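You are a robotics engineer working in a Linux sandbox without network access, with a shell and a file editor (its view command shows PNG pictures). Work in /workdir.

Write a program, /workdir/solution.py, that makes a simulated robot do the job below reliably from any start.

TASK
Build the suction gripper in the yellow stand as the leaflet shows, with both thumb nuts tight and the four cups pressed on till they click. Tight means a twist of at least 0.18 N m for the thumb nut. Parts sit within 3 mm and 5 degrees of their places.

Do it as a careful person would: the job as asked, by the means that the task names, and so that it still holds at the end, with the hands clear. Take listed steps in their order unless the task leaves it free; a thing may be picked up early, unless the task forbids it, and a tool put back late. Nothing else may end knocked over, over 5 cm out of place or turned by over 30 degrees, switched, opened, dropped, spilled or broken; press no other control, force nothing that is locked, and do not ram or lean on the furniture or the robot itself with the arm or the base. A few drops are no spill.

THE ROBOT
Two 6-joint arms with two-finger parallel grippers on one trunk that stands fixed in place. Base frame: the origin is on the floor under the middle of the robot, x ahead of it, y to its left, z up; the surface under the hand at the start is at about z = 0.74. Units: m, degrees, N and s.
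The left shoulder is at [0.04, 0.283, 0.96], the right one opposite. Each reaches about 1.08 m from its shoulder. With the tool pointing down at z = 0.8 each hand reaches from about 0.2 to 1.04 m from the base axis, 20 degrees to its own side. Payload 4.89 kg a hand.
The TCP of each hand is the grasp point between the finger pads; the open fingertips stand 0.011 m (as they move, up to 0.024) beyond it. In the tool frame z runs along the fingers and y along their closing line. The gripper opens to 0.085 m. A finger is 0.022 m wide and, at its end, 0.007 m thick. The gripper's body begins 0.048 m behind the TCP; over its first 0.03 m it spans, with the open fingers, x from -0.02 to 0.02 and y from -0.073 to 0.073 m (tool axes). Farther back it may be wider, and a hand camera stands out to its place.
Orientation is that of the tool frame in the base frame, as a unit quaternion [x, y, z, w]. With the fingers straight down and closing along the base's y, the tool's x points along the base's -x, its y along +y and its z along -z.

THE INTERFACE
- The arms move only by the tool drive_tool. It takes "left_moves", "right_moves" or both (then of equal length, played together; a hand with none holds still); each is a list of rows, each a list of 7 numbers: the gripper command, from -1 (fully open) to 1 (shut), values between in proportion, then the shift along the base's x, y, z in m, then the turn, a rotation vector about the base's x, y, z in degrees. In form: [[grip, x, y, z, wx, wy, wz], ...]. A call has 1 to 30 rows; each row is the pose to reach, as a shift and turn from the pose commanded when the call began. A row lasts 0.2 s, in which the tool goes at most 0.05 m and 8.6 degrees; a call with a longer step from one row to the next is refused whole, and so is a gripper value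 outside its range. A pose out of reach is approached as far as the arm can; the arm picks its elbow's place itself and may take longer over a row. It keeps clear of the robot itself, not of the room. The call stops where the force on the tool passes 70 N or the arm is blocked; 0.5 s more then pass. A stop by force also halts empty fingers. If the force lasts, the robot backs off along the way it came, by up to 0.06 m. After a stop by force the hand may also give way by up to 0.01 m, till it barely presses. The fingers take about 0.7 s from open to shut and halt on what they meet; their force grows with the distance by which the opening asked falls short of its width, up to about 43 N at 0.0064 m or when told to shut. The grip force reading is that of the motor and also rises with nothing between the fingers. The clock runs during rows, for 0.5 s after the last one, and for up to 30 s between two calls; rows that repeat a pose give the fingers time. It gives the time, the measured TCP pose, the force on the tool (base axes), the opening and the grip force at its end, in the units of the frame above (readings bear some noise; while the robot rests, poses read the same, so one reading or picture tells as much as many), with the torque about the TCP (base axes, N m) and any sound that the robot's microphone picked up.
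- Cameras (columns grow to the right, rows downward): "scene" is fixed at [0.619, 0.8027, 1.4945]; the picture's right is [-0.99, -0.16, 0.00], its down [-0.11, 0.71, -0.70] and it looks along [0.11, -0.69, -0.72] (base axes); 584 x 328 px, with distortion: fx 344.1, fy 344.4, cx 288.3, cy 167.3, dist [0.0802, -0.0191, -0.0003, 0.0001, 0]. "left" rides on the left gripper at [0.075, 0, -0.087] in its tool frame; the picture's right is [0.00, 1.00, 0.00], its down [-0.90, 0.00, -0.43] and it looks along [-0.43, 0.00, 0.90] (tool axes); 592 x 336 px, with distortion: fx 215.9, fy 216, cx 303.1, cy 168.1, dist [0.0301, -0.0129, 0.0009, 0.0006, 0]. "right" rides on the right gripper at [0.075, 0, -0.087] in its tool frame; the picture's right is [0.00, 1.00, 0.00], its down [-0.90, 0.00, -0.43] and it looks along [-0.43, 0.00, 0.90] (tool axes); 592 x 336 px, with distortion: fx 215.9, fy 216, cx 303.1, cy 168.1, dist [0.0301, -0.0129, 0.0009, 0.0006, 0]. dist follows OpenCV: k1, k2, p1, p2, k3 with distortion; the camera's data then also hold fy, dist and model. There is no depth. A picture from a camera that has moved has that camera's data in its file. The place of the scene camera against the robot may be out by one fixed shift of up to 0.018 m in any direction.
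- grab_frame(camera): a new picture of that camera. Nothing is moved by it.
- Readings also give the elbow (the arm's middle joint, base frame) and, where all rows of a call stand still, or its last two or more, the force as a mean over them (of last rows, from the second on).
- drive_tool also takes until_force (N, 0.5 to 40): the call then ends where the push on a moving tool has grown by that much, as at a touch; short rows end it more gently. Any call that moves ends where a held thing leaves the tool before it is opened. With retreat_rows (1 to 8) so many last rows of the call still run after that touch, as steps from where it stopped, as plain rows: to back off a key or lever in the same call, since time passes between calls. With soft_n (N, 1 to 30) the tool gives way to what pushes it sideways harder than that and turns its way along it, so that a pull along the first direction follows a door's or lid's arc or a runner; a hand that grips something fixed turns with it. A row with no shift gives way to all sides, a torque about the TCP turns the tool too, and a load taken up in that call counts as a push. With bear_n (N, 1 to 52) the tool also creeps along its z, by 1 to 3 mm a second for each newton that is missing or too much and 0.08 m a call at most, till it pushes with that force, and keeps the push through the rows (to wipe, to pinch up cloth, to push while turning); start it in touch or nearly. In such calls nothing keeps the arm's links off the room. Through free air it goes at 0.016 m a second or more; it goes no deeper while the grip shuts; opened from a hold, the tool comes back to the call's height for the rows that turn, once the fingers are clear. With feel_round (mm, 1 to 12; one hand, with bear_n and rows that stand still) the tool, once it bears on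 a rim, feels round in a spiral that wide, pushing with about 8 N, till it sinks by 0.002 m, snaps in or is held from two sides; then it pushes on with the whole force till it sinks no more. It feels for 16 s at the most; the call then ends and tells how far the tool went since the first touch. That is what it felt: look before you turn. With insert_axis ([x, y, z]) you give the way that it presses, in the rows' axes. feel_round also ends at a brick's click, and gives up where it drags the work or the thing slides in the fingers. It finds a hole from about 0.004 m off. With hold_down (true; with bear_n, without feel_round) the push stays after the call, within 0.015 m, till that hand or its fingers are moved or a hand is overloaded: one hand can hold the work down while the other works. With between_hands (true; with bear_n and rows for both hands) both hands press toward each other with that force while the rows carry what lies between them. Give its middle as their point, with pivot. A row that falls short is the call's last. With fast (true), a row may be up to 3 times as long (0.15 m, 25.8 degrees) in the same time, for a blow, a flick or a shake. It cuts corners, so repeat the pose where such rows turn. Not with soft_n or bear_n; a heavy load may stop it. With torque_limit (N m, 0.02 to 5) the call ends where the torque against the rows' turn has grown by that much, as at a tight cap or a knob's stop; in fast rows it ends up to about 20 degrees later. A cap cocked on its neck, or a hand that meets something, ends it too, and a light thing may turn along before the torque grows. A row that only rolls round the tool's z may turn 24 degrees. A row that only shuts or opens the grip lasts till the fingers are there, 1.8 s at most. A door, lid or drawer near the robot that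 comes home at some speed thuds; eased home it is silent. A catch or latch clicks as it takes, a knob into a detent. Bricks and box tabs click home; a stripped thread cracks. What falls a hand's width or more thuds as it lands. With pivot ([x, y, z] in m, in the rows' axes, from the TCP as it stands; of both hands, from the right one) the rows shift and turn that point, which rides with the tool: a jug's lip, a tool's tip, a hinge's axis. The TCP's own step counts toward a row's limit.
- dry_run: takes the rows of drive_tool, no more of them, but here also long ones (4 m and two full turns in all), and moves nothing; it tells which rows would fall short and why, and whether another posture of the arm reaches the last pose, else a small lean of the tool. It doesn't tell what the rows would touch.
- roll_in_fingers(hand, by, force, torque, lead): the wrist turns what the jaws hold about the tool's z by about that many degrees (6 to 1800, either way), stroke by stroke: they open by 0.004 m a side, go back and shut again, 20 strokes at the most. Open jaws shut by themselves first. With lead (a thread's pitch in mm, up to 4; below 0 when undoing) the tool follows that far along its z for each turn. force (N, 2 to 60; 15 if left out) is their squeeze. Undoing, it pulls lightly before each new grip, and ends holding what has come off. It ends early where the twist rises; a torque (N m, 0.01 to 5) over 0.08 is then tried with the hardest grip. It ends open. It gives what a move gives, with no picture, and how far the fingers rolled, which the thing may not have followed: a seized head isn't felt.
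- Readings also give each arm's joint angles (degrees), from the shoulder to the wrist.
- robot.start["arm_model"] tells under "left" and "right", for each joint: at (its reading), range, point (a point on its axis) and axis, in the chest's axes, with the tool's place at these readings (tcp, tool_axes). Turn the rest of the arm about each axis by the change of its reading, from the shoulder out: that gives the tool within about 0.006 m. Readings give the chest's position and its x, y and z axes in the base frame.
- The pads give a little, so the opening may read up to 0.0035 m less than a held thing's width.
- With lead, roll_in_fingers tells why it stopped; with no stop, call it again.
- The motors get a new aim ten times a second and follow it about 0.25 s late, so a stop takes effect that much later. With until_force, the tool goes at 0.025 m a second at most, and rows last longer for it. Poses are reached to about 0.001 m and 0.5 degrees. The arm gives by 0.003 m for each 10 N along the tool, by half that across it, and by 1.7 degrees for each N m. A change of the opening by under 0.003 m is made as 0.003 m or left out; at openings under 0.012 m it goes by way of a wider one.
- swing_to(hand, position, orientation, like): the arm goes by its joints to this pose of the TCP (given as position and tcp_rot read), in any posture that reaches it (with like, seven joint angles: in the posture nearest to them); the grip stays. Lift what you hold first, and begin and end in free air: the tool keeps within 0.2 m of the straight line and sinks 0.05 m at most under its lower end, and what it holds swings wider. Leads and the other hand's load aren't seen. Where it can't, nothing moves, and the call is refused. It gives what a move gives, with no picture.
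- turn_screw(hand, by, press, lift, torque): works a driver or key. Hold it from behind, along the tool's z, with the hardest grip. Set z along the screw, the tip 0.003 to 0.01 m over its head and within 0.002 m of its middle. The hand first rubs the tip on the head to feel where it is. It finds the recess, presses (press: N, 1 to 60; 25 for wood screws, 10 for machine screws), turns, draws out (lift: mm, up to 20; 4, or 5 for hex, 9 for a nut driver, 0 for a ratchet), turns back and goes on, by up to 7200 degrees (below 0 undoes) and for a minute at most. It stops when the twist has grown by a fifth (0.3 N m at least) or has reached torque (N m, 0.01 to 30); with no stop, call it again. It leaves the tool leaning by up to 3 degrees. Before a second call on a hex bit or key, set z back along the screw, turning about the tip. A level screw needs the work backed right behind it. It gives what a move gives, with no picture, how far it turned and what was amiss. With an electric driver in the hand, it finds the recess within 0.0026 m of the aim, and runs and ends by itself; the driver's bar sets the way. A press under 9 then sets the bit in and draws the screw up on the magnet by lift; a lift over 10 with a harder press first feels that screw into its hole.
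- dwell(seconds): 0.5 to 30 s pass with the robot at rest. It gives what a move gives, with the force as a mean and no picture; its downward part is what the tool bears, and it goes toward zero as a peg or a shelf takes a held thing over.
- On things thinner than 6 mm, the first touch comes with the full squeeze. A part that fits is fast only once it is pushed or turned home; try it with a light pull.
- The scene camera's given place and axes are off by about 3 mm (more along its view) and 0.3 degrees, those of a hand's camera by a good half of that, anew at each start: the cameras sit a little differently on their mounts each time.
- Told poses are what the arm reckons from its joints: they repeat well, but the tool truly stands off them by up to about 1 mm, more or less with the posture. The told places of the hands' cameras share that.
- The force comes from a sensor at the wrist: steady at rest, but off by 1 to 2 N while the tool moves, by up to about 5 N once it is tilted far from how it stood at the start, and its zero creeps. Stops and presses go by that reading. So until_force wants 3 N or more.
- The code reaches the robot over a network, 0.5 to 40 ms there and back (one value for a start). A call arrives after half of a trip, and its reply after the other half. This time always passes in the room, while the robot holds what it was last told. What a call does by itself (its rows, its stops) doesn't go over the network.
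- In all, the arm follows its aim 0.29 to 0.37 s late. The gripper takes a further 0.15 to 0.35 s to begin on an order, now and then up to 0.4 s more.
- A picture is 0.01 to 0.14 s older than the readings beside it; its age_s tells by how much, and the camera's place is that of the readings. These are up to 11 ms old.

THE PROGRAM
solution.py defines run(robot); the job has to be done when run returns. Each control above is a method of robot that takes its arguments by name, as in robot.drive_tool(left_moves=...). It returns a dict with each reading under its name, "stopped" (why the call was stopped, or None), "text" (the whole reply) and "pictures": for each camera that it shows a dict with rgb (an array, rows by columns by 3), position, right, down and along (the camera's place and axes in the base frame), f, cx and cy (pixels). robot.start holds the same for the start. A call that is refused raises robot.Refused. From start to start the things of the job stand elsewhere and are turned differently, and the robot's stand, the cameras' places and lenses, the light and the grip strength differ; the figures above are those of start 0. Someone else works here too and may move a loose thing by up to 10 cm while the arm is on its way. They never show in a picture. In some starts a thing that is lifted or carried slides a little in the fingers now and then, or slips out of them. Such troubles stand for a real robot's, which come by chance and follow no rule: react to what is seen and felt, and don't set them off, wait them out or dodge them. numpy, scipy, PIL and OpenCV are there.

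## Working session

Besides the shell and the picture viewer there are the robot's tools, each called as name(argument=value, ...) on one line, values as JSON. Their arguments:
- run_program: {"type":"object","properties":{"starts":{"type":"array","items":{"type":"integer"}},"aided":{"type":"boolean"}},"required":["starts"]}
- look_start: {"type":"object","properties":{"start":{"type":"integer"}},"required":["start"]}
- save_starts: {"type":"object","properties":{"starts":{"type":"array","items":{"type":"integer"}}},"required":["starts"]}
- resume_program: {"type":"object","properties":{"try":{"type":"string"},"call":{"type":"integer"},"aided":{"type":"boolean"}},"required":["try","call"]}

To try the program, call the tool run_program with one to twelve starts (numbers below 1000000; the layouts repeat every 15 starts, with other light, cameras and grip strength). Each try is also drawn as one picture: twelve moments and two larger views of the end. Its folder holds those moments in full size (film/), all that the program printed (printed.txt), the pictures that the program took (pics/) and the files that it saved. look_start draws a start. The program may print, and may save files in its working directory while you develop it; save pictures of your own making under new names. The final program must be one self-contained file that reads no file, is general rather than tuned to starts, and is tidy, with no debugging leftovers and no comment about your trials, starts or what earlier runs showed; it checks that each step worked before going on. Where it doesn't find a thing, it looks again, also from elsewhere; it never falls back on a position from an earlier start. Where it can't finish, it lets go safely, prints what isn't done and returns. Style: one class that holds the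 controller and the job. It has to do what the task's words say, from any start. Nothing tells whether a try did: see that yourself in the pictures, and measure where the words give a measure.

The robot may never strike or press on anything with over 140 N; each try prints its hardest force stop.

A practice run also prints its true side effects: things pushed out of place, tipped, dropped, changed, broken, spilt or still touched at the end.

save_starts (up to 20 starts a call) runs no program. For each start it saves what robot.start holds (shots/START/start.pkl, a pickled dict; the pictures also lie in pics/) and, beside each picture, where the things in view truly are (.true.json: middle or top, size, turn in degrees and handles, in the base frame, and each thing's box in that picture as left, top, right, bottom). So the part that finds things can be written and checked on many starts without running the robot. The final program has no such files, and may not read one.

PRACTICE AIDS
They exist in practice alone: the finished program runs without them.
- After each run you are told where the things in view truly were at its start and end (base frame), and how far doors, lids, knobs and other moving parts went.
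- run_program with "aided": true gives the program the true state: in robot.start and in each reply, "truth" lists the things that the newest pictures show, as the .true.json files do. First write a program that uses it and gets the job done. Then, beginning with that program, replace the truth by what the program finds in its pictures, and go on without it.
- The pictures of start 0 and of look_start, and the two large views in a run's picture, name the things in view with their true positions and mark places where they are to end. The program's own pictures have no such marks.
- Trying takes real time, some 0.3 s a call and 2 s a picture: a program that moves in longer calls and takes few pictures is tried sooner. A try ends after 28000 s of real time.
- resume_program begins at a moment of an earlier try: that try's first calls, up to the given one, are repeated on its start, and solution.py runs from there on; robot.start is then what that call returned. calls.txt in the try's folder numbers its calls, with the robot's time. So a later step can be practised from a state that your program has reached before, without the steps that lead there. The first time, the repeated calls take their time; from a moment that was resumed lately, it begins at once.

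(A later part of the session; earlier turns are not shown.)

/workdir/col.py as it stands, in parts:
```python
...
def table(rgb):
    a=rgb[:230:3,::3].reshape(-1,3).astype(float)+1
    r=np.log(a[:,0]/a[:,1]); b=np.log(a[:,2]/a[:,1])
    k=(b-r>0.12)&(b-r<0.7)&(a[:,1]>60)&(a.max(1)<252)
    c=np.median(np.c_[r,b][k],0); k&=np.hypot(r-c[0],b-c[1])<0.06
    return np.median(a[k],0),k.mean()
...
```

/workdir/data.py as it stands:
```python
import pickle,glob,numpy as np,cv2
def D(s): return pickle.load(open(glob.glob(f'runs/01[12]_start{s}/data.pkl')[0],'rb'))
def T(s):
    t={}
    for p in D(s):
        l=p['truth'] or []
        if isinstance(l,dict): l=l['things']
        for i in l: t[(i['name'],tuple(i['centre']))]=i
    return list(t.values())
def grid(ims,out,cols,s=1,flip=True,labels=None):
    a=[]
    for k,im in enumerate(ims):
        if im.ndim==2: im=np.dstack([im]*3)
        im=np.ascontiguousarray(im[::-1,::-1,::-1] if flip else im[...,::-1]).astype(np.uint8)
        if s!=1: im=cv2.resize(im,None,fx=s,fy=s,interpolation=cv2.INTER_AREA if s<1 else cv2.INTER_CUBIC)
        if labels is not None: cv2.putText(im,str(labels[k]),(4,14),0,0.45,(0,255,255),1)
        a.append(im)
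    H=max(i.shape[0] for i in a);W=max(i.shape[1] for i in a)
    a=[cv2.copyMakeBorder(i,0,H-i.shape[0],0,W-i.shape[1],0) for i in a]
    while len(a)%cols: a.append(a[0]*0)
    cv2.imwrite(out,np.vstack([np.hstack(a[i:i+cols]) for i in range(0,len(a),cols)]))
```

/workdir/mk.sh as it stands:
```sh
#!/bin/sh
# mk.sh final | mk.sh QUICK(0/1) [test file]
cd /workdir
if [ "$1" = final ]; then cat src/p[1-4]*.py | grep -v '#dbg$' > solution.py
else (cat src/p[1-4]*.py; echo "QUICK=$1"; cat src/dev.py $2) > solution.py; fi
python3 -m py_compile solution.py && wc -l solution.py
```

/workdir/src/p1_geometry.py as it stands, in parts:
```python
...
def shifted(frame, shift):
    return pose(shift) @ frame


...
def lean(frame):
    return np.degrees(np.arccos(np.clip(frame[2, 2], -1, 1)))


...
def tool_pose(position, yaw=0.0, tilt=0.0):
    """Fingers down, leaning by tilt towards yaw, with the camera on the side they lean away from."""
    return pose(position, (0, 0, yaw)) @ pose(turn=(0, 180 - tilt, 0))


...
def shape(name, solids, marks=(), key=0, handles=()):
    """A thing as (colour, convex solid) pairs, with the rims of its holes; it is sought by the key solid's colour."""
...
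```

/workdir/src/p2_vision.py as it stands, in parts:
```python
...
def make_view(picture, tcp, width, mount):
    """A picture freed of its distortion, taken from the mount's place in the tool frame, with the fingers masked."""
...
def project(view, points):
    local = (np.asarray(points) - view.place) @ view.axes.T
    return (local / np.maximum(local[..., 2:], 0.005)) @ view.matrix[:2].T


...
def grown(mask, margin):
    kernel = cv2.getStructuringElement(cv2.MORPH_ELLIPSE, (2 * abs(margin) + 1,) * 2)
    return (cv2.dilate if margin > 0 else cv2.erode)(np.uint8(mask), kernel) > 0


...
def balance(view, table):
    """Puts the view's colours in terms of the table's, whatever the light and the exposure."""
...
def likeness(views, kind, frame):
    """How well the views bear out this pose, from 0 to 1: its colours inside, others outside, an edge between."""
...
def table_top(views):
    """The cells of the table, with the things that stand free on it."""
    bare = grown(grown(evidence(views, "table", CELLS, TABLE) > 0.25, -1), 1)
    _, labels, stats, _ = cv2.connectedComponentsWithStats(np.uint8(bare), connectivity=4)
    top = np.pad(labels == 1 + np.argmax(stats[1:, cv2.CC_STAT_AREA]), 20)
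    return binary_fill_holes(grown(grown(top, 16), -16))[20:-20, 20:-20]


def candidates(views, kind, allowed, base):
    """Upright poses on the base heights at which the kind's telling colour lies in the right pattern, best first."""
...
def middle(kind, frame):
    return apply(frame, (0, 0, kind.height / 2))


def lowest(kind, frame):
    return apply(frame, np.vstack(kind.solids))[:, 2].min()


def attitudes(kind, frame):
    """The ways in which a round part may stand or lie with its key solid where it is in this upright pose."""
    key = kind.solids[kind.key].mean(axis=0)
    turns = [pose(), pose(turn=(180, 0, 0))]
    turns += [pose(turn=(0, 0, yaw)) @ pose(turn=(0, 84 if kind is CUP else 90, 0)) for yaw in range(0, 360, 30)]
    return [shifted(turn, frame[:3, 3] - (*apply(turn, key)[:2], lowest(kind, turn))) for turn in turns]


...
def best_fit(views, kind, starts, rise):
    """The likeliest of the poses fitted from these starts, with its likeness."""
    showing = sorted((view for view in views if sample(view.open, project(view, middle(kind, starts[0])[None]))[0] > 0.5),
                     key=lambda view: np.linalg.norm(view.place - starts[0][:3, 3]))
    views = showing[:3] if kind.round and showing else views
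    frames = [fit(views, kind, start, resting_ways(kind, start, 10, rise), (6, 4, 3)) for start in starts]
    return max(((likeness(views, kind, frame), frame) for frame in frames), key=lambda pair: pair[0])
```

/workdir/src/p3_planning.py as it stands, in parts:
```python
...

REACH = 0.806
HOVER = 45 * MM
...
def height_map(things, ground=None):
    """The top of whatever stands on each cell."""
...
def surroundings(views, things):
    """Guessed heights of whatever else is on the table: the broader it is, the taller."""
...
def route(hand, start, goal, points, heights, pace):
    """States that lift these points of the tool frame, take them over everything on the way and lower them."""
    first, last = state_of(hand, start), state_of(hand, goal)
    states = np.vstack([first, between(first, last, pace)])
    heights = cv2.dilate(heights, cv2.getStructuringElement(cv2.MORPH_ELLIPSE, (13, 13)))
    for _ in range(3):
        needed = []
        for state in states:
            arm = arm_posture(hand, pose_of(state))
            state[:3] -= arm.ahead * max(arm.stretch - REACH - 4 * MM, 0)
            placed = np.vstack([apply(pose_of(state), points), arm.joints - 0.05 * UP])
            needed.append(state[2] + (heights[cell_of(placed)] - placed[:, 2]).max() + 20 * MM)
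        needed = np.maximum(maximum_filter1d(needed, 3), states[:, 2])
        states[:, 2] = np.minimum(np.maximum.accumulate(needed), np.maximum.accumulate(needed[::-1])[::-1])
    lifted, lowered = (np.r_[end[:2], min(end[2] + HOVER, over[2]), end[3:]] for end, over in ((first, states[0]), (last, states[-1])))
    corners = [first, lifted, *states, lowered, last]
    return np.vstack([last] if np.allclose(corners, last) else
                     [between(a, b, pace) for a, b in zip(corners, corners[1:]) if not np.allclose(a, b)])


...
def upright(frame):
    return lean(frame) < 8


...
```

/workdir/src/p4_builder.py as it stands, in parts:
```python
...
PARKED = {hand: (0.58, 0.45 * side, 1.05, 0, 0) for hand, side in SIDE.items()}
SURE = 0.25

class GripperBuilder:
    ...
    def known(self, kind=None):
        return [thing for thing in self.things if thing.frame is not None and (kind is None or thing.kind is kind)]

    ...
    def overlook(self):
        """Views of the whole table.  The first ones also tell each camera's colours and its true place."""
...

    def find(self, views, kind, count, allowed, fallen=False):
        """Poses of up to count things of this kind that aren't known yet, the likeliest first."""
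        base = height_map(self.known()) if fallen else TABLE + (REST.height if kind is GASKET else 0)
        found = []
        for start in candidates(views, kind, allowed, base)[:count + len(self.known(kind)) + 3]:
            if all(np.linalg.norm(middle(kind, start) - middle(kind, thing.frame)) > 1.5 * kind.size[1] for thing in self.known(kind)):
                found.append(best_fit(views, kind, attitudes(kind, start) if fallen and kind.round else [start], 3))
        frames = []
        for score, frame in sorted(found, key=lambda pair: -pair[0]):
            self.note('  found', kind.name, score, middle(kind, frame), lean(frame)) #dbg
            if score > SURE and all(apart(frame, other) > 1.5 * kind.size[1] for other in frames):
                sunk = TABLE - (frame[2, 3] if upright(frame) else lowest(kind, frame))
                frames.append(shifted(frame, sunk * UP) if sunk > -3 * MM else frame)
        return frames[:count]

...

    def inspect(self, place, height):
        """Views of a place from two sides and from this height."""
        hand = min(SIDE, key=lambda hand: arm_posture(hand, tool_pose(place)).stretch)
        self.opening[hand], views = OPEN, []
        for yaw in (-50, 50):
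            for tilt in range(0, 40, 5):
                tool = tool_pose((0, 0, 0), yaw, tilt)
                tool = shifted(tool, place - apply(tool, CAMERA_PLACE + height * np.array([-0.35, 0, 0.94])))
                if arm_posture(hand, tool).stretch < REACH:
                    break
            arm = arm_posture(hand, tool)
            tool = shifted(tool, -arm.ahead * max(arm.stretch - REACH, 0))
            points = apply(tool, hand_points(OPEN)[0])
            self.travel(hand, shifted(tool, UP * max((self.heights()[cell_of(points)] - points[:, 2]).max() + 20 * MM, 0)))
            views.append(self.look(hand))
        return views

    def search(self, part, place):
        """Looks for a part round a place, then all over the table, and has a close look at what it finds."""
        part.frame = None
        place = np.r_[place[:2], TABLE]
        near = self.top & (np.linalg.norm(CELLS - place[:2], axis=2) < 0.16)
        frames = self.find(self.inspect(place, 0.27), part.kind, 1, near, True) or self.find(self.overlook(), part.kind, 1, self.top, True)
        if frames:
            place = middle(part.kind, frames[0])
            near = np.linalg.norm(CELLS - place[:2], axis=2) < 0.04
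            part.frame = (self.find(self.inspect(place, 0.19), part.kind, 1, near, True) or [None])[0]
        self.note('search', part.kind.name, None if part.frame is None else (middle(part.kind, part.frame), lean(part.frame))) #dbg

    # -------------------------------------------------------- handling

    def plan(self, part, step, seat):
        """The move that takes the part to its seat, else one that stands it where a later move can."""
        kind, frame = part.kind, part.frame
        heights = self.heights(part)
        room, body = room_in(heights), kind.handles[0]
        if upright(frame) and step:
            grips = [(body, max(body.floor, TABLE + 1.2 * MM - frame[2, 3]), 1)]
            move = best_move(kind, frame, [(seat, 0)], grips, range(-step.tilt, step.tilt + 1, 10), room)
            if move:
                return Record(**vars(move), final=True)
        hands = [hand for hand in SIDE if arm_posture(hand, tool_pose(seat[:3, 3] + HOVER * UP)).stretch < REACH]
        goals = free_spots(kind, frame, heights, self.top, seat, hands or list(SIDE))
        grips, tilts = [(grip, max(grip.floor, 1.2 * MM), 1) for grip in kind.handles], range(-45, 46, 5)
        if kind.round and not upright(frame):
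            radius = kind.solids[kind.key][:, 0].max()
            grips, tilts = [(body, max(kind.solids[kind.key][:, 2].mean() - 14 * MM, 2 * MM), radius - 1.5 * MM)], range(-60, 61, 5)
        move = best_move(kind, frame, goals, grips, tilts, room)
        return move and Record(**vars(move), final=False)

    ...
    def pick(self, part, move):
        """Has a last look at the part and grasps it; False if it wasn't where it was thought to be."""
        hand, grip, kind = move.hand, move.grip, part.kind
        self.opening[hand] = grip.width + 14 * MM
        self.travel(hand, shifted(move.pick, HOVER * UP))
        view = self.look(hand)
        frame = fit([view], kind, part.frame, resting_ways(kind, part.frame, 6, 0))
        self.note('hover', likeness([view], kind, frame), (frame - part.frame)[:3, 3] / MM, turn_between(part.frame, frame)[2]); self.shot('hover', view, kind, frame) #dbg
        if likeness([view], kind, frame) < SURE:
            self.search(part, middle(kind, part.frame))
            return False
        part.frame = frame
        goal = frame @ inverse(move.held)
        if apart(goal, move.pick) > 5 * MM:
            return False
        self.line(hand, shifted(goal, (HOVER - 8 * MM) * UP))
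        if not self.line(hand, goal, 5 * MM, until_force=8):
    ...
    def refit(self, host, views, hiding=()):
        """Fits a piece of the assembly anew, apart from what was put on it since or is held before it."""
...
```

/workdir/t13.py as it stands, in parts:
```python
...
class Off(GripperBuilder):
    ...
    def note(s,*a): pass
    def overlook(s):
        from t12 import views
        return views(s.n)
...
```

```bash
cd /workdir && python3 - <<'E'
s=open('src/p4_builder.py').read()
old=s[s.index("    def find(self"):s.index("    def inspect(self")]
new='''    def find(self, views, kind, allowed, least, fallen=False):
        """Poses of things of this kind that aren't known yet and have the least likeness, the likeliest first."""
        base = height_map(self.known()) if kind.round or fallen else TABLE + (REST.height if kind is GASKET else 0)
        taken = [middle(kind, thing.frame) for thing in self.known(kind)]
        starts = [start for start in candidates(views, kind, allowed, base)
                  if all(np.linalg.norm(middle(kind, start) - other) > 1.5 * kind.size[1] for other in taken)]
        found = [best_fit(views, kind, attitudes(kind, start) if fallen and kind.round else [start], 3)
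                 for start in starts[:8 if kind.round else 3]]
        frames = []
        for score, frame in sorted(found, key=lambda pair: -pair[0]):
            if score > 0.1 and least > 0.1: self.note('  found', kind.name, score, middle(kind, frame), lean(frame)) #dbg
            if score > least and all(np.linalg.norm(middle(kind, frame) - other) > 1.5 * kind.size[1] for other in taken):
                taken.append(middle(kind, frame))
                sunk = TABLE - (frame[2, 3] if upright(frame) else lowest(kind, frame))
                frames.append(shifted(frame, sunk * UP) if sunk > -3 * MM else frame)
        return frames

    def survey(self):
        """Finds the stand and all the parts, and maps what else is in the way."""
        views = self.overlook()
        self.top = table_top(views)
        for kind, count in [(STAND, 1), (BLOCK, 1)] + sorted(((s.kind, len(s.seats)) for s in LEAFLET), key=lambda pair: pair[0].round):
            frames = self.find(views, kind, self.top, SURE if kind.round else LIKELY) + [None] * count
            self.things += [Record(kind=kind, frame=frame, built=kind is STAND) for frame in frames[:count]]
        self.things += [Record(kind=REST, frame=shifted(gasket.frame, -REST.height * UP), built=False) for gasket in self.known(GASKET)]
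        self.ground = surroundings(views, self.known())
        close = self.inspect(self.known(STAND)[0].frame[:3, 3], 0.2)
        self.refit(self.known(STAND)[0], close)
        for part in self.things:
            if part.frame is None and part.kind.handles:
                self.confirm(part, views + close, self.top, False) or self.search(part, self.known(STAND)[0].frame[:3, 3])
        self.ground = surroundings(views, self.known())

'''
s=s.replace(old,new)
old=s[s.index("    def search(self"):s.index("    # -------------------------------------------------------- handling")]
new='''    def confirm(self, part, views, allowed, fallen):
        """Has a close look at each place where these views hint at the part, until it is found."""
        for hint in self.find(views, part.kind, allowed, HINT, fallen)[:4]:
            place = middle(part.kind, hint)
            near = np.linalg.norm(CELLS - place[:2], axis=2) < 0.03
            for frame in self.find(self.inspect(place, 0.16 + part.kind.size[0] / 2), part.kind, near, SURE if part.kind.round else LIKELY, fallen):
                part.frame = frame
                return True
        return False

    def search(self, part, place):
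        """Looks for a part round a place, then all over the table."""
        part.frame = None
        near = grown(self.top, 4) & (np.linalg.norm(CELLS - place[:2], axis=2) < 0.18)
        self.confirm(part, self.inspect(np.r_[place[:2], TABLE], 0.25), near, True) or self.confirm(part, self.overlook(), self.top, True)
        self.note('search', part.kind.name, None if part.frame is None else (middle(part.kind, part.frame), lean(part.frame))) #dbg

'''
s=s.replace(old,new).replace("SURE = 0.25","HINT, LIKELY, SURE = 0.07, 0.25, 0.4").replace("likeness([view], kind, frame) < SURE","likeness([view], kind, frame) < LIKELY")
s=s.replace("tool_pose(seat[:3, 3] + HOVER * UP)).stretch","tool_pose(seat[:3, 3] + (HOVER + body.floor + 27 * MM) * UP)).stretch")
open('src/p4_builder.py','w').write(s)
s=open('src/p3_planning.py').read().replace("REACH = 0.806","REACH = 0.809").replace("REACH - 4 * MM","REACH - 2 * MM")
open('src/p3_planning.py','w').write(s)
E
sed -i 's/    def overlook(s):/    def survey(s):\n        th,s.top,s.ground=pickle.load(open("worlds.pkl","rb"))[s.n]; K={k.name:k for k in list(KIND.values())+[STAND,BLOCK,REST]}; s.things=[Record(kind=K[n],frame=f,built=False) for n,f in th]\n    def overlook(s):/' t13.py; python3 t13.py 1 2 3 4 5 6 7 8 9 10 11 12 13 14 15; ./mk.sh 1
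cat > lg.sh <<'E'
#!/bin/sh
# lg.sh START [grep pattern]: log of the newest run of this start
d=$(ls -d /workdir/runs/*_start$1 | tail -1); echo $d; if [ -n "$2" ]; then grep -E "$2" $d/log.txt; else cat $d/log.txt; fi
E
chmod +x lg.sh
```

```text
1 [] 0s 2s clear |hous L0 |sile L0 |cart R20 R10 |gask L0 |cup  L0 |thum L0 l20 R0 |stra L-20 L0 R10 R20 |cup r30 L0 L0 L0 R0
2 [] 0s 1s |hous L0 |sile l35 L0 |cart R10 R0 |gask L0 |cup  L0 |thum L0 R0 |stra L-20 L0 R0 R20 |cup L0 L0 R0 R0
3 [] 0s 1s clear |hous L0 |sile L0 |cart R10 R0 |gask L0 |cup  L0 |thum L0 R0 |stra L0 R20 R10 R0 |cup R20 L10 R0 R20
4 [] 0s 1s |hous L0 |sile L0 |cart L20 R10 |gask L0 |cup  L0 |thum L0 l5 R0 |stra L0 L10 R10 R0 |cup L0 R20 L10 R0
5 [] 0s 1s |hous L0 |sile R10 |cart R10 R0 |gask L0 |cup  L0 |thum L0 l0 R0 |stra L0 L0 R10 R0 |cup R-20 R10 R0 R0
1114 solution.pyTraceback (most recent call last):
  File "/workdir/t13.py", line 25, in <module>
    m=b.plan(p,None,stand.frame); p.frame=m.put@m.held; out.append('clear')
                                          ^^^^^
AttributeError: 'NoneType' object has no attribute 'put'
```

run_program(starts=[2,3,13,0])

```text
start 2: the program ran to its end; ended at 3390 s after 1773 calls; force stops 0; side effects: none; picture: runs/015_start2/film.png
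truly, at the start (base frame, m): ejector housing middle [0.948, 0.313, 0.777], turned -74.0 degrees; ejector cartridge middle [0.692, -0.26, 0.759], turned -122.0 degrees; ejector cartridge middle [0.797, -0.244, 0.759], turned 44.0 degrees; silencer middle [1.013, -0.002, 0.759], turned -12.0 degrees; gasket middle [0.808, 0.263, 0.756], turned -99.0 degrees; cup bar middle [0.713, 0.042, 0.756], turned -90.0 degrees; bronze strainer middle [0.944, 0.033, 0.75], turned -40.0 degrees; bronze strainer middle [1.042, -0.291, 0.75], turned -93.0 degrees; bronze strainer middle [0.765, -0.079, 0.75], turned -51.0 degrees; bronze strainer middle [0.915, -0.148, 0.75], turned -104.0 degrees; thumb nut middle [0.669, 0.272, 0.753], turned 6.0 degrees; thumb nut middle [0.724, 0.201, 0.753], turned 23.0 degrees; bellows cup middle [0.78, -0.39, 0.76], turned 55.0 degrees; bellows cup middle [0.775, 0.0, 0.76], turned 87.0 degrees; bellows cup middle [0.641, 0.055, 0.76], turned -176.0 degrees; bellows cup middle [0.786, -0.185, 0.76], turned 84.0 degrees
truly, at the end (base frame, m): ejector housing middle [0.85, 0.009, 0.789], turned -90.0 degrees; gasket middle [0.849, 0.009, 0.794], turned -89.0 degrees; cup bar middle [0.85, 0.009, 0.812], turned -89.0 degrees; bronze strainer middle [0.944, 0.033, 0.75], turned -40.0 degrees; bronze strainer middle [1.042, -0.291, 0.75], turned -93.0 degrees; bronze strainer middle [0.848, 0.111, 0.83], turned -96.0 degrees; bronze strainer middle [0.849, 0.043, 0.83], turned -102.0 degrees; thumb nut middle [0.85, 0.077, 0.832], turned 3.0 degrees; thumb nut middle [0.85, -0.059, 0.832], turned 19.0 degrees; bellows cup middle [0.78, -0.39, 0.76], turned 55.0 degrees; bellows cup middle [0.775, 0.0, 0.76], turned 87.0 degrees; bellows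 cup middle [0.641, 0.055, 0.76], turned -176.0 degrees; bellows cup middle [0.786, -0.185, 0.76], turned 84.0 degrees; gasket rest middle [0.808, 0.264, 0.747], turned -99.0 degrees; black plug middle [0.765, 0.597, 0.747], turned 171.0 degrees; orange plug middle [0.695, 0.602, 0.747], turned 171.0 degrees
Not done: strainer

start 3: the program ran to its end; ended at 1239 s after 699 calls; force stops 0; side effects: none; picture: runs/015_start3/film.png
truly, at the start (base frame, m): ejector housing middle [0.952, 0.283, 0.777], turned 92.0 degrees; ejector cartridge middle [0.778, -0.382, 0.759], turned 139.0 degrees; ejector cartridge middle [0.702, -0.325, 0.759], turned -61.0 degrees; silencer middle [0.77, 0.06, 0.759], turned -70.0 degrees; gasket middle [0.764, 0.305, 0.756], turned -84.0 degrees; cup bar middle [0.692, 0.018, 0.756], turned -81.0 degrees; bronze strainer middle [0.947, -0.066, 0.75], turned 99.0 degrees; bronze strainer middle [0.707, -0.267, 0.75], turned -98.0 degrees; bronze strainer middle [0.844, 0.03, 0.758], turned 120.0 degrees; bronze strainer middle [0.782, -0.245, 0.75], turned 125.0 degrees; thumb nut middle [0.657, 0.299, 0.753], turned -109.0 degrees; thumb nut middle [0.685, 0.193, 0.753], turned -80.0 degrees; bellows cup middle [1.017, -0.221, 0.76], turned -23.0 degrees; bellows cup middle [0.942, -0.126, 0.76], turned 121.0 degrees; bellows cup middle [0.776, -0.183, 0.76], turned 101.0 degrees; bellows cup middle [0.666, -0.209, 0.76], turned 176.0 degrees
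truly, at the end (base frame, m): ejector housing middle [0.85, 0.01, 0.789], turned 90.0 degrees; ejector cartridge middle [0.85, 0.044, 0.787], turned -142.0 degrees; ejector cartridge middle [0.694, -0.287, 0.748], turned -109.0 degrees; silencer middle [0.85, 0.009, 0.787], turned -76.0 degrees; gasket middle [0.764, 0.305, 0.756], turned -84.0 degrees; cup bar middle [0.692, 0.018, 0.756], turned -81.0 degrees; bronze strainer middle [0.947, -0.066, 0.75], turned 99.0 degrees; bronze strainer middle [0.707, -0.267, 0.75], turned -98.0 degrees; bronze strainer middle [0.782, -0.245, 0.75], turned 125.0 degrees; thumb nut middle [0.657, 0.299, 0.753], turned -109.0 degrees; thumb nut middle [0.685, 0.193, 0.753], turned -80.0 degrees; bellows cup middle [1.017, -0.221, 0.76], turned -23.0 degrees; bellows cup middle [0.942, -0.126, 0.76], turned 121.0 degrees; bellows cup middle [0.776, -0.183, 0.76], turned 101.0 degrees; bellows cup middle [0.666, -0.209, 0.76], turned 176.0 degrees; white parts block middle [0.89, -0.265, 0.749], turned -90.0 degrees
Not done: cartridge

start 13: the program ran to its end; ended at 1232 s after 688 calls; force stops 0; side effects: none; picture: runs/015_start13/film.png
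truly, at the start (base frame, m): ejector housing middle [0.701, 0.261, 0.777], turned 97.0 degrees; ejector cartridge middle [1.002, -0.273, 0.759], turned 1.0 degrees; ejector cartridge middle [0.948, -0.286, 0.759], turned 62.0 degrees; silencer middle [0.73, 0.066, 0.759], turned 125.0 degrees; gasket middle [0.845, 0.346, 0.756], turned -78.0 degrees; cup bar middle [0.961, 0.07, 0.756], turned -101.0 degrees; bronze strainer middle [0.747, -0.005, 0.75], turned 153.0 degrees; bronze strainer middle [0.799, -0.059, 0.75], turned 123.0 degrees; bronze strainer middle [0.813, -0.268, 0.75], turned 7.0 degrees; bronze strainer middle [0.861, -0.293, 0.75], turned 110.0 degrees; thumb nut middle [0.717, 0.387, 0.753], turned -86.0 degrees; thumb nut middle [0.854, 0.486, 0.753], turned 123.0 degrees; bellows cup middle [0.671, 0.115, 0.76], turned -132.0 degrees; bellows cup middle [0.664, -0.071, 0.76], turned 90.0 degrees; bellows cup middle [0.734, -0.063, 0.76], turned 64.0 degrees; bellows cup middle [0.994, -0.21, 0.76], turned -79.0 degrees
truly, at the end (base frame, m): ejector housing middle [0.85, 0.11, 0.789], turned 90.0 degrees; gasket middle [0.758, 0.108, 0.742], turned -94.0 degrees; cup bar middle [0.85, 0.11, 0.81], turned -90.0 degrees; bronze strainer middle [0.85, 0.212, 0.828], turned 163.0 degrees; bronze strainer middle [0.807, 0.256, 0.747], turned 19.0 degrees; bronze strainer middle [0.8, 0.118, 0.747], turned 1.0 degrees; bronze strainer middle [0.85, 0.144, 0.828], turned 58.0 degrees; thumb nut middle [0.85, 0.042, 0.832], turned -99.0 degrees; thumb nut middle [0.85, 0.178, 0.832], turned 140.0 degrees; bellows cup middle [0.671, 0.115, 0.76], turned -132.0 degrees; bellows cup middle [0.664, -0.071, 0.76], turned 90.0 degrees; bellows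 cup middle [0.734, -0.063, 0.76], turned 64.0 degrees; bellows cup middle [0.994, -0.21, 0.76], turned -79.0 degrees; gasket rest middle [0.843, 0.357, 0.747], turned -82.0 degrees; leaflet middle [1.16, 0.068, 0.873], turned -89.0 degrees; white parts block middle [0.89, -0.165, 0.749], turned -90.0 degrees
Not done: strainer

start 0: the program ran to its end; ended at 588 s after 486 calls; force stops 224, the hardest at 244 N; side effects: sensor board is still touched; picture: runs/015_start0/film.png
truly, at the start (base frame, m): ejector housing middle [0.906, 0.318, 0.777], turned 86.0 degrees; ejector cartridge middle [0.963, 0.034, 0.759], turned 144.0 degrees; ejector cartridge middle [0.721, -0.079, 0.759], turned 118.0 degrees; silencer middle [0.987, -0.103, 0.759], turned -165.0 degrees; gasket middle [0.783, 0.418, 0.756], turned -96.0 degrees; cup bar middle [0.717, 0.091, 0.756], turned 89.0 degrees; bronze strainer middle [0.789, -0.291, 0.75], turned 144.0 degrees; bronze strainer middle [0.939, 0.159, 0.75], turned 27.0 degrees; bronze strainer middle [0.679, -0.147, 0.75], turned 10.0 degrees; bronze strainer middle [0.867, -0.044, 0.75], turned 15.0 degrees; thumb nut middle [0.904, 0.486, 0.753], turned -138.0 degrees; thumb nut middle [1.008, 0.217, 0.753], turned 132.0 degrees; bellows cup middle [0.638, 0.125, 0.76], turned 144.0 degrees; bellows cup middle [0.656, -0.066, 0.76], turned -85.0 degrees; bellows cup middle [0.787, -0.083, 0.76], turned 50.0 degrees; bellows cup middle [0.764, -0.188, 0.76], turned -42.0 degrees
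truly, at the end (base frame, m): ejector housing middle [0.906, 0.318, 0.777], turned 86.0 degrees; ejector cartridge middle [0.963, 0.034, 0.759], turned 144.0 degrees; ejector cartridge middle [0.721, -0.079, 0.759], turned 118.0 degrees; silencer middle [0.987, -0.103, 0.759], turned -165.0 degrees; gasket middle [0.783, 0.418, 0.756], turned -96.0 degrees; cup bar middle [0.717, 0.091, 0.756], turned 89.0 degrees; bronze strainer middle [0.789, -0.291, 0.75], turned 144.0 degrees; bronze strainer middle [0.939, 0.159, 0.75], turned 27.0 degrees; bronze strainer middle [0.679, -0.147, 0.75], turned 10.0 degrees; bronze strainer middle [0.867, -0.044, 0.75], turned 15.0 degrees; thumb nut middle [0.904, 0.486, 0.753], turned -138.0 degrees; thumb nut middle [1.008, 0.217, 0.753], turned 132.0 degrees; bellows cup middle [0.638, 0.125, 0.76], turned 144.0 degrees; bellows cup middle [0.656, -0.066, 0.76], turned -85.0 degrees; bellows cup middle [0.787, -0.083, 0.76], turned 50.0 degrees; bellows cup middle [0.764, -0.188, 0.76], turned -42.0 degrees
Not done: housing
```

```bash
cd /workdir && ./lg.sh 0 | grep -v found | head -14; ./lg.sh 2 | grep -v found | head -90
```

```text
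/workdir/runs/015_start0
   37 host stand 0.673 [-0.931 0.517 0.000] -0.195
   48 stopped stopped in row 14 (left hand): the force on the tool passed  [0.915 0.585 0.835] (3.800 -3.300 0.600)
   50 stopped stopped in row 5 (left hand): the force on the tool passed i [0.920 0.594 0.826] (24.1 -0.300 -23.5)
   52 stopped stopped in row 4 (left hand): the force on the tool passed i [0.922 0.611 0.852] (7.800 -2.000 -0.900)
   56 stopped stopped in row 4 (left hand): the force on the tool passed i [0.894 0.610 0.812] (64.1 11.5 -9.000)
  128 stopped stopped in row 16 (left hand): the force on the tool passed  [0.933 0.621 0.854] (3.700 -3.800 1.900)
  132 stopped stopped in row 10 (left hand): the force on the tool passed  [0.926 0.644 0.808] (139.5 22.7 31)
  137 stopped stopped in row 2 (left hand): the force on the tool passed i [0.926 0.642 0.813] (148 23.6 -3.900)
  137 stopped stopped in row 1 (left hand): the arm was blocked (hand on s [0.927 0.643 0.811] (112 11.2 56.1)
  141 stopped stopped in row 1 (left hand): the force on the tool passed i [0.925 0.644 0.810] (152.5 23.6 -12.6)
  142 stopped stopped in row 1 (left hand): the force on the tool passed i [0.925 0.644 0.810] (152.7 23.6 -12.8)
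  142 search thumb nut None
  147 stopped stopped in row 1 (left hand): the force on the tool passed i [0.925 0.644 0.810] (152.4 23.6 -12.6)
/workdir/runs/015_start2
   36 host stand 0.671 [-1.146 1.092 0.000] 0.186
  217 search strainer None
  368 search strainer None
  368 PLAN housing (True left 18.79 [0.949 0.313 0.780 -74.2 0.000] [0.850 0.011 0.792 -89.8 0.000])
  373 hover 0.718 [-0.544 -0.798 0.000] 0.126
  378 grip 46.1 35.4 [0.122 0.234 0.084]
  378 held 0.479 [-0.342 0.035 0.084]
  382 in hand 0.739 [0.153 -0.000 8.1] -0.355
  384 in hand 0.795 [0.175 0.000 8.1] -0.415
  384 host stand 0.412 [-0.686 0.986 0.000] -0.056
  391 aim [-0.433 -0.553 17.9]
  393 stopped stopped in row 7 (left hand): the force on the tool changed  [0.849 0.011 0.804] (0.300 -1.300 -2.100)
  393 pressed [-0.133 -1.5 11.8] (0.300 -1.300 -2.100) False
  396 stopped stopped in row 4 (left hand): it sank and bears again, or is [0.850 0.010 0.798] (-0.800 -0.800 -0.200)
  396 felt [0.367 -2.0 6.3] (-0.800 -0.800 -0.200) [0.0003, -0.0001, -0.0051] | chest position: [-0.0, -0.0, 0.96] | chest axes: [[1.0, 0.0, 0.0], [0.0, 1.0, 0.0], [0.0, 0.0, 1.0]] | stopped in row 4 (left hand): it sank and bears again, or is held from two sides; the commanded pose is now the measured one
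  399 check 0.610 [0.294 -0.619 0.000]
  399 PLAN silencer (False left 14.58 [1.006 0.000 0.793 -15.0 35.0] [0.903 0.192 0.793 -15.0 35.0])
  402 hover 0.664 [-0.652 0.099 0.000] 0.000
  407 grip 19.8 26.4 [-0.122 0.645 -0.435]
  407 held 0.659 [-1.9 -0.234 0.815]
  410 in hand 0.732 [0.366 0.000 -1.8] -1.221
  414 stopped stopped in row 14 (left hand): the force on the tool changed [0.901 0.192 0.793] (1.200 -2.000 0.800)
  414 put down [-0.045 -0.155 0.303]
  416 PLAN silencer (True left 19.74 [0.910 0.190 0.791 -15.0 0.000] [0.850 0.011 0.818 -14.7 0.000])
  418 hover 0.774 [-1.8 -0.154 0.000] 0.000
  424 grip 19.8 26 [0.632 0.109 -0.603]
  424 held 0.446 [2.0 0.098 -0.607]
  427 in hand 0.813 [0.133 0.000 -0.702] -2.787
  427 host housing 0.372 [0.342 -1.170 0.000] 0.122
  429 aim [0.200 0.158 28.5]
  431 stopped stopped in row 6 (left hand): the force on the tool changed  [0.852 0.010 0.842] (-0.500 -0.400 0.600)
  431 pressed [0.200 0.058 24.5] (-0.500 -0.400 0.600) False
  435 stopped stopped in row 4 (left hand): it sank and bears again, or is [0.851 0.010 0.819] (0.300 -0.700 1.700)
  435 felt [-0.700 0.058 1.099] (0.300 -0.700 1.700) 0.0001, -0.0233] | chest position: [-0.0001, -0.0, 0.96] | chest axes: [[1.0, 0.0, 0.0001], [0.0, 1.0, 0.0], [-0.0001, 0.0, 1.0]] | stopped in row 4 (left hand): it sank and bears again, or is held from two sides; the commanded pose is now the measured one
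  438 check 0.493 [0.000 0.000 2.7]
  438 PLAN cartridge (True right 17.24 [0.798 -0.246 0.793 45.0 10.0] [0.850 0.042 0.820 90.4 10.0])
  444 hover 0.440 [-2.1 -1.025 0.000] 0.000
  450 grip 16 27.6 [-0.243 0.262 0.274]
  450 held 0.237 [0.095 0.071 0.267]
  454 in hand 0.476 [-0.665 -0.000 0.336] -5.383
  454 host housing 0.799 [1.190 0.040 0.000] -0.370
  458 aim [-0.018 -0.291 29.0]
  460 stopped stopped in row 7 (right hand): the force on the tool changed [0.851 0.042 0.844] (0.500 -0.100 0.600)
  460 pressed [-0.218 -0.691 23.5] (0.500 -0.100 0.600) False
  464 stopped stopped in row 4 (right hand): it sank and bears again, or i [0.850 0.041 0.821] (0.500 0.200 1.700)
  464 felt [-0.818 -0.791 1.200] (0.500 0.200 1.700)  -0.0003, -0.0224] | chest position: [-0.0, -0.0, 0.96] | chest axes: [[1.0, 0.0, 0.0001], [0.0, 1.0, 0.0], [-0.0001, 0.0, 1.0]] | stopped in row 4 (right hand): it sank and bears again, or is held from two sides; the commanded pose is now the measured one
  467 check 0.802 [0.000 0.000 1.7]
  467 PLAN cartridge (True right 18.93 [0.694 -0.260 0.791 30.0 0.000] [0.851 -0.024 0.818 90.1 0.000])
  469 hover 0.476 [-1.5 -0.577 0.000] 0.000
  475 grip 16 27 [-0.076 -0.346 -0.184]
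  475 held 0.319 [1.024 0.023 -0.187]
  479 in hand 0.510 [-1.102 -0.000 0.054] -4.053
  479 host housing 0.555 [-0.273 0.673 0.000] -0.056
  482 aim [-0.000 -0.142 29.1]
  483 stopped stopped in row 6 (right hand): the force on the tool changed [0.851 -0.022 0.843] (0.600 0.400 0.700)
  483 pressed [0.200 0.058 25.1] (0.600 0.400 0.700) False
  492 stopped stopped in row 4 (right hand): it sank and bears again, or i [0.851 -0.026 0.819] (0.900 -0.100 1.000)
  492 felt [0.100 -3.4 0.700] (0.900 -0.100 1.000) .0036, -0.0244] | chest position: [-0.0001, -0.0, 0.96] | chest axes: [[1.0, 0.0, 0.0001], [0.0, 1.0, 0.0], [-0.0001, 0.0, 1.0]] | stopped in row 4 (right hand): it sank and bears again, or is held from two sides; the commanded pose is now the measured one
  494 check 0.837 [0.000 0.000 -1.3]
  494 PLAN gasket (True left 18.63 [0.809 0.264 0.773 -99.2 0.000] [0.851 0.011 0.812 -90.0 0.000])
  502 hover 0.786 [-1.3 -0.830 0.000] 0.116
  506 grip 46.1 14.7 [-0.309 0.001 -0.165]
  506 held 0.710 [-0.063 -0.079 -0.164]
  510 in hand 0.623 [-0.366 0.000 2.3] -0.226
  512 in hand 0.526 [0.243 -0.000 3.6] -3.466
  512 host housing 0.497 [-0.915 1.023 0.000] -0.058
  518 aim [-0.172 -0.127 38.0]
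  519 stopped stopped in row 4 (left hand): the force on the tool changed  [0.850 0.012 0.848] (0.400 -0.300 0.900)
  519 pressed [-0.172 -0.127 36.4] (0.400 -0.300 0.900) False
  529 stopped stopped in row 4 (left hand): it sank and bears again, or is [0.849 0.009 0.813] (0.500 -0.700 0.800)
  529 felt [-1.4 -3.2 1.025] (0.500 -0.700 0.800) [-0.001, -0.0029, -0.0353] | chest position: [-0.0, -0.0, 0.96] | chest axes: [[1.0, 0.0, 0.0], [0.0, 1.0, 0.0], [0.0, 0.0, 1.0]] | stopped in row 4 (left hand): it sank and bears again, or is held from two sides; the commanded pose is now the measured one
  532 check 0.656 [-1.027 -3.0 0.000]
  532 PLAN cup bar (True left 15.76 [0.713 0.042 0.766 -89.8 0.000] [0.850 0.012 0.822 -90.0 0.000])
  534 hover 0.750 [-1.186 -0.323 0.000] 0.053
  539 grip 46.1 31.3 [0.216 0.375 -0.516]
  539 held 0.754 [-0.430 -0.034 -0.515]
  542 in hand 0.619 [0.153 -0.000 0.159] -0.362
  544 in hand 0.642 [0.012 0.000 0.289] -0.153
  544 host housing 0.000 [0.000 0.000 0.000] 0.000
  546 aim [-0.071 -0.251 33.9]
  548 stopped stopped in row 6 (left hand): the force on the tool changed  [0.850 0.012 0.851] (0.200 0.100 -1.500)
  548 pressed [0.129 -0.351 29.6] (0.200 0.100 -1.500) False
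  554 stopped stopped in row 4 (left hand): it sank and bears again, or is [0.849 0.011 0.821] (0.200 -0.300 -2.100)
  554 felt [-0.671 -1.7 -0.100] (0.200 -0.300 -2.100)  [-0.0009, -0.0012, -0.03] | chest position: [-0.0, -0.0, 0.96] | chest axes: [[1.0, 0.0, 0.0], [0.0, 1.0, 0.0], [0.0, 0.0, 1.0]] | stopped in row 4 (left hand): it sank and bears again, or is held from two sides; the commanded pose is now the measured one
  556 check 0.307 [-0.745 -1.188 0.000]
  556 PLAN thumb nut (True left 19.9 [0.669 0.272 0.781 -15.0 0.000] [0.850 0.080 0.855 -15.0 0.000])
  559 hover 0.476 [-0.762 0.233 0.000] 0.000
  564 grip 25.6 26.8 [-0.729 -0.236 -0.248]
  564 held 0.366 [-0.715 0.052 -0.248]
```

View /workdir/runs/015_start0/film.png

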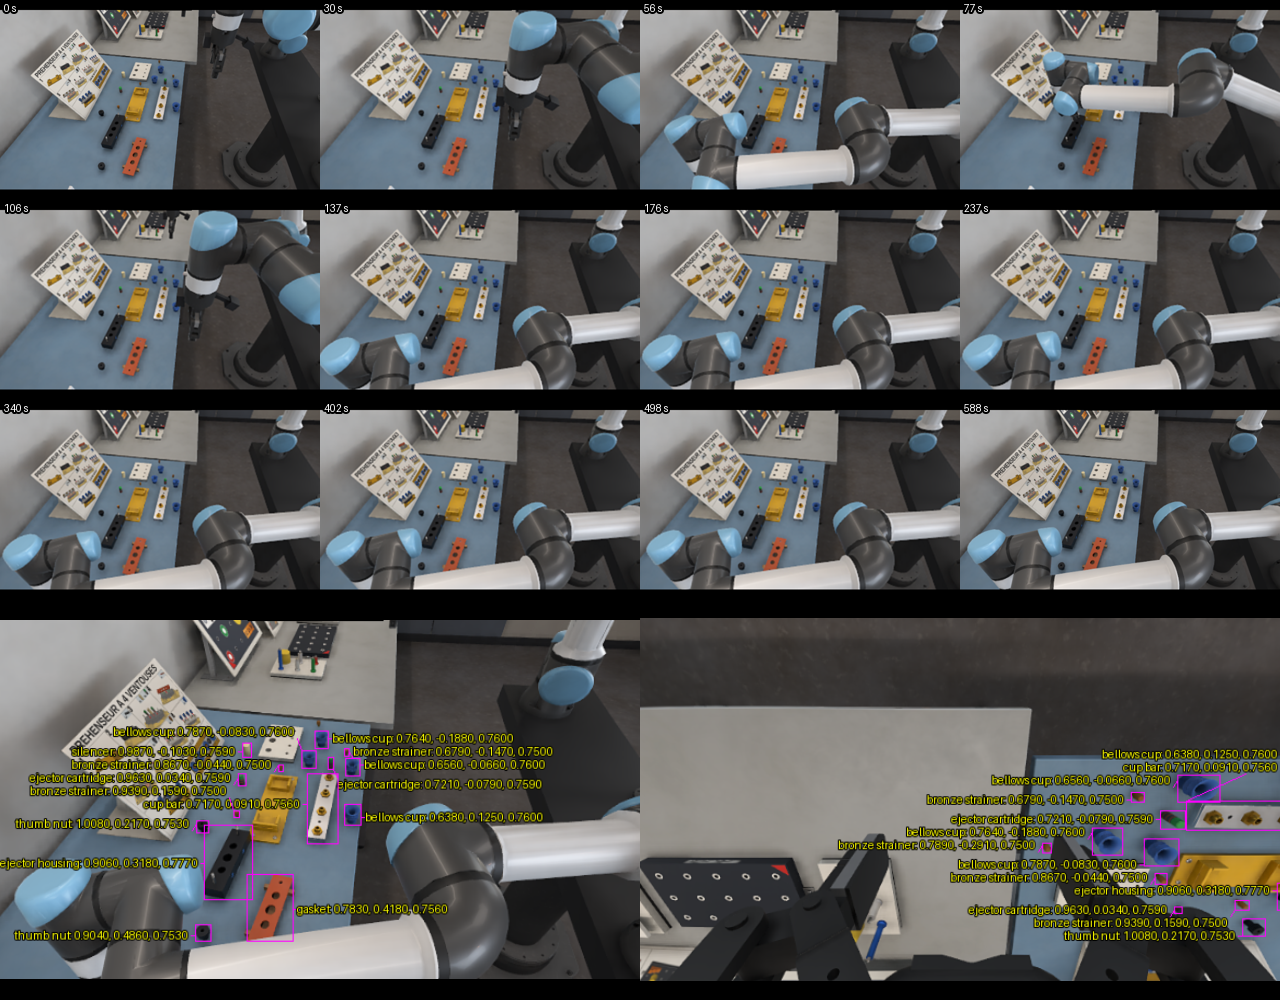

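```bash
cd /workdir && cat > ov.py <<'E'
"""ov.py START|RUNDIR t0 t1 [tags] : overlays of the fits logged between these times"""
from lib import *
import sys
def load(s):
    d=s if '/' in str(s) else sorted(glob.glob(f'runs/*_start{s}'))[-1]
    return pickle.load(open(d+'/dev.pkl','rb'))
def view(d,n):
    p=dict(d['pics'][n]); p['rgb']=cv2.imdecode(p['png'],1); v=make_view(p,p['p'],p['w'],d['mount'][p['hand']]); balance(v,d['table'][p['hand']]); v.hand=p['hand']; return v
def tile(d,sh,size=240):
    v=view(d,sh['n']); u=sh['u']; im=np.clip(255*(v.rgb*np.float32([0.43,0.51,0.57]))**0.65,0,255).astype(np.uint8)
    if not len(u): return cv2.resize(im,(size,size))
    c=(u.min(0)+u.max(0))/2; half=int(max(np.ptp(u,axis=0).max()/2+10,30)); x0,y0=int(c[0])-half,int(c[1])-half; s=size/2/half
    crop=cv2.resize(cv2.warpAffine(im,np.float32([[1,0,-x0],[0,1,-y0]]),(2*half,2*half)),(size,size),interpolation=cv2.INTER_CUBIC)
    for q in (u-[x0,y0]+0.5)*s-0.5: cv2.circle(crop,(int(q[0]*16),int(q[1]*16)),12 if s>2 else 5,(255,0,255),-1,cv2.LINE_AA,4)
    return crop
if __name__=='__main__':
    d=load(sys.argv[1]); S=[s for s in d['shots'] if float(sys.argv[2])<=s['t']<=float(sys.argv[3]) and (len(sys.argv)<5 or s['tag'] in sys.argv[4].split(','))]
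    cols=6 if len(S)>8 else 4 if len(S)>3 else len(S)
    grid([tile(d,s,min(1440//cols,480)) for s in S[:24]],'pics/a.png',cols,flip=False,labels=['%.0f %s %s'%(s['t'],s['tag'],s['kind']) for s in S])
E
python3 ov.py 2 370 500; ./lg.sh 2 | grep -v found | sed -n '91,140p' | cut -c1-150
```

```text
  568 in hand 0.717 [-3.5 0.000 4.7] 4.312
  568 host housing 0.000 [1.054 0.072 0.000] 0.197
  574 aim [0.631 -0.408 16.4]
  576 stopped stopped in row 5 (left hand): the force on the tool changed  [0.851 0.080 0.867] (0.400 -0.400 1.000)
  576 pressed [0.831 -0.308 11.9] (0.400 -0.400 1.000) False
  581 stopped stopped in row 4 (left hand): it sank and bears again, or is [0.849 0.078 0.860] (0.600 -0.200 0.500)
  581 felt [-1.169 -2.0 4.9] (0.600 -0.200 0.500) -0.0019, -0.0018, -0.0068] | chest position: [-0.0, -0.0, 0.96] | chest axes: [[1.0, 0.0, 0.0], [0.0
  614 check 0.338 [0.000 0.000 5.5]
  614 PLAN thumb nut (True right 18.87 [0.724 0.201 0.781 30.0 0.000] [0.851 -0.056 0.855 30.2 0.000])
  622 hover 0.665 [0.505 -0.219 0.000] 0.000
  627 grip 25.6 26.7 [0.153 0.114 -0.648]
  627 held 0.528 [0.777 -0.136 -0.648]
  631 in hand 0.764 [-2.9 -0.000 3.8] 5.770
  631 host housing 0.000 [-0.886 -0.009 0.000] 0.335
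  637 aim [-0.432 0.815 16.5]
  639 stopped stopped in row 6 (right hand): the force on the tool changed [0.851 -0.056 0.867] (1.200 0.900 0.200)
  639 pressed [0.068 0.215 12.3] (1.200 0.900 0.200) False
  643 stopped stopped in row 4 (right hand): it sank and bears again, or i [0.851 -0.058 0.860] (1.900 1.600 0.400)
  643 felt [-0.332 -2.4 5.8] (1.900 1.600 0.400) 0.0006, -0.0028, -0.0063] | chest position: [-0.0, -0.0, 0.96] | chest axes: [[1.0, 0.0, 0.0], [0.0, 
  676 check 0.328 [0.000 0.000 1.078]
  776 search strainer None
  882 search strainer None
  882 PLAN strainer (True left 18.07 [0.765 -0.079 0.774 -45.0 0.000] [0.849 0.113 0.855 -89.9 0.000])
  891 hover 0.323 [-0.609 0.365 0.000] 0.000
  896 grip 12.8 29.7 [-0.057 0.351 0.200]
  896 held 0.203 [0.664 0.182 0.201]
  899 in hand 0.380 [-0.677 -0.000 -0.733] 0.685
  899 host cup bar 0.000 [1.038 -0.199 0.000] -0.110
  905 aim [-0.301 -0.167 11.5]
  907 stopped stopped in row 6 (left hand): the force on the tool changed  [0.851 0.112 0.861] (-0.100 -0.300 -0.500)
  907 pressed [0.299 0.333 5.8] (-0.100 -0.300 -0.500) False
  925 felt [-3.8 0.133 -1.9] (7.500 -7.700 7.400)  1.3839] | left joints allow a turn about the tool's z of: [90.0, -250.0] | the left tool went since
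  928 check 0.173 [0.000 0.000 0.776]
 1033 search strainer None
 1145 search strainer None
 1145 PLAN strainer (True right 15.83 [0.915 -0.150 0.776 90.0 10.0] [0.850 0.043 0.857 90.0 10.0])
 1152 hover 0.453 [0.549 0.520 0.000] 0.000
 1157 grip 12.8 26.5 [0.085 0.448 -0.041]
 1157 held 0.219 [-0.610 -0.144 0.070]
 1161 in hand 0.411 [-0.080 -0.000 1.054] -2.730
 1161 host cup bar 0.111 [0.406 -0.782 0.000] 1.037
 1167 aim [0.020 0.012 11.7]
 1170 stopped stopped in row 10 (right hand): the force on the tool change [0.850 0.041 0.856] (0.100 0.800 0.900)
 1170 pressed [-0.280 0.212 -1.100] (0.100 0.800 0.900) False
 1172 check 0.502 [0.000 0.000 -1.8]
 1279 search strainer None
 1389 search strainer None
 1389 PLAN strainer None
 1500 search strainer None
 1612 search strainer None
```

View /workdir/pics/a.png

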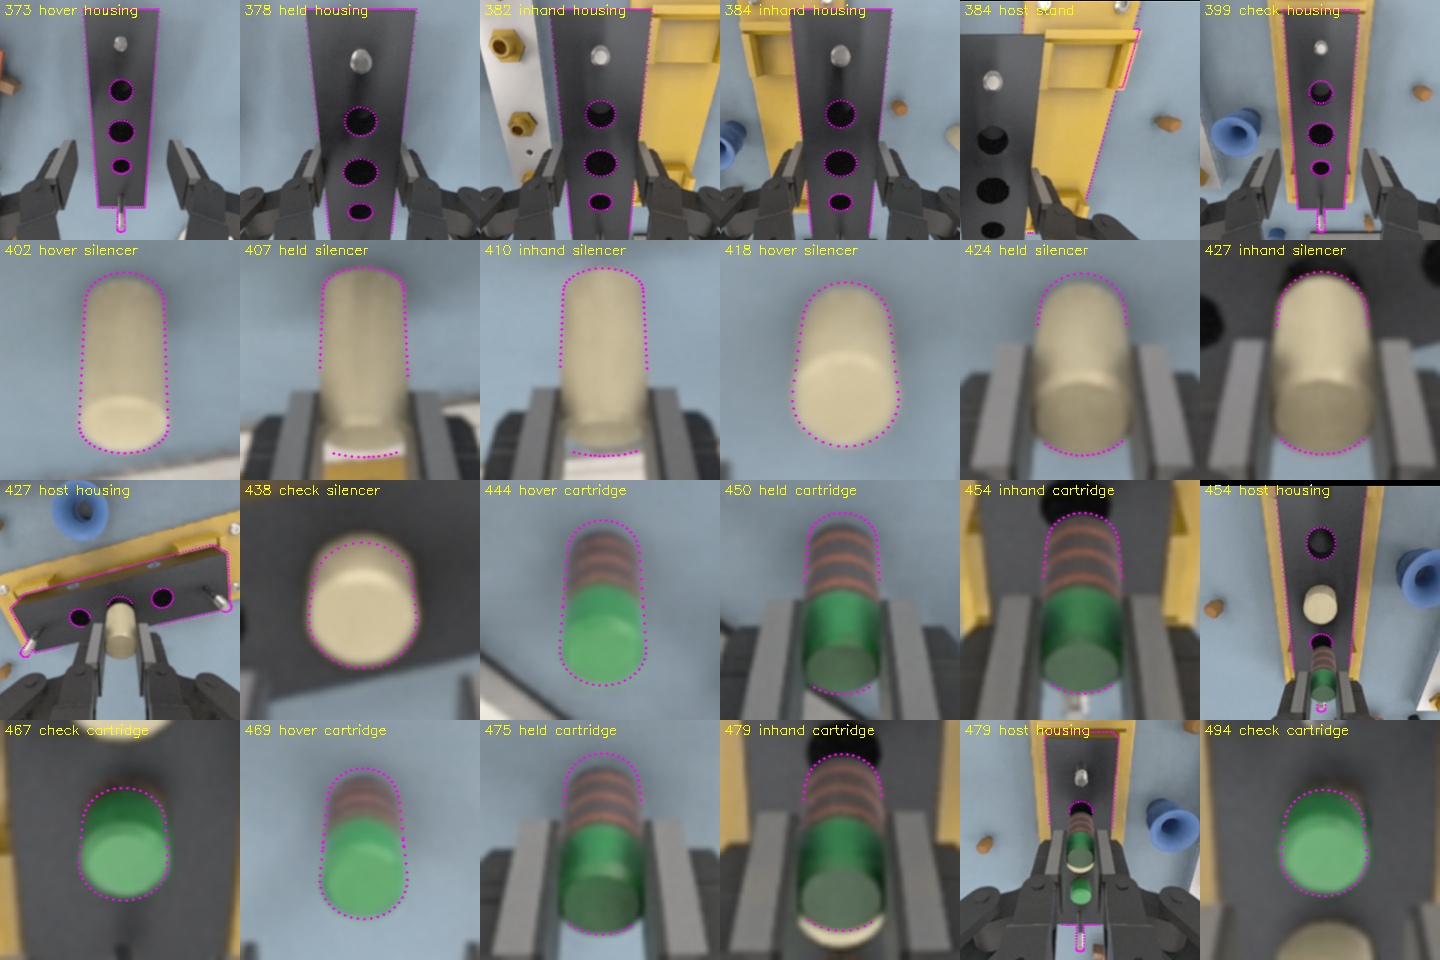

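```bash
cd /workdir && cat > t20.py <<'E'
from ov import *
d=load(0); ims=[]
for n in (0,1,10,11):
    v=view(d,n); im=np.clip(255*(v.rgb*np.float32([0.43,0.51,0.57]))**0.65,0,255).astype(np.uint8).copy()
    P=np.dstack([CELLS,np.full(CELLS.shape[:2],TABLE)])[(d['ground']>TABLE+0.002)&(d['ground']<TABLE+0.009)]
    for u in project(v,P): cv2.circle(im,tuple(np.int32(np.clip(u,-9,999))),0,(255,0,255),-1)
    ims.append(im); print(n,v.place.round(3))
grid(ims,'pics/a.png',2,s=1.2,flip=True)
E
python3 t20.py
```

```text
0 [0.641 0.451 1.039]
1 [0.781 0.449 1.04 ]
10 [0.939 0.299 0.88 ]
11 [0.927 0.119 0.861]
```

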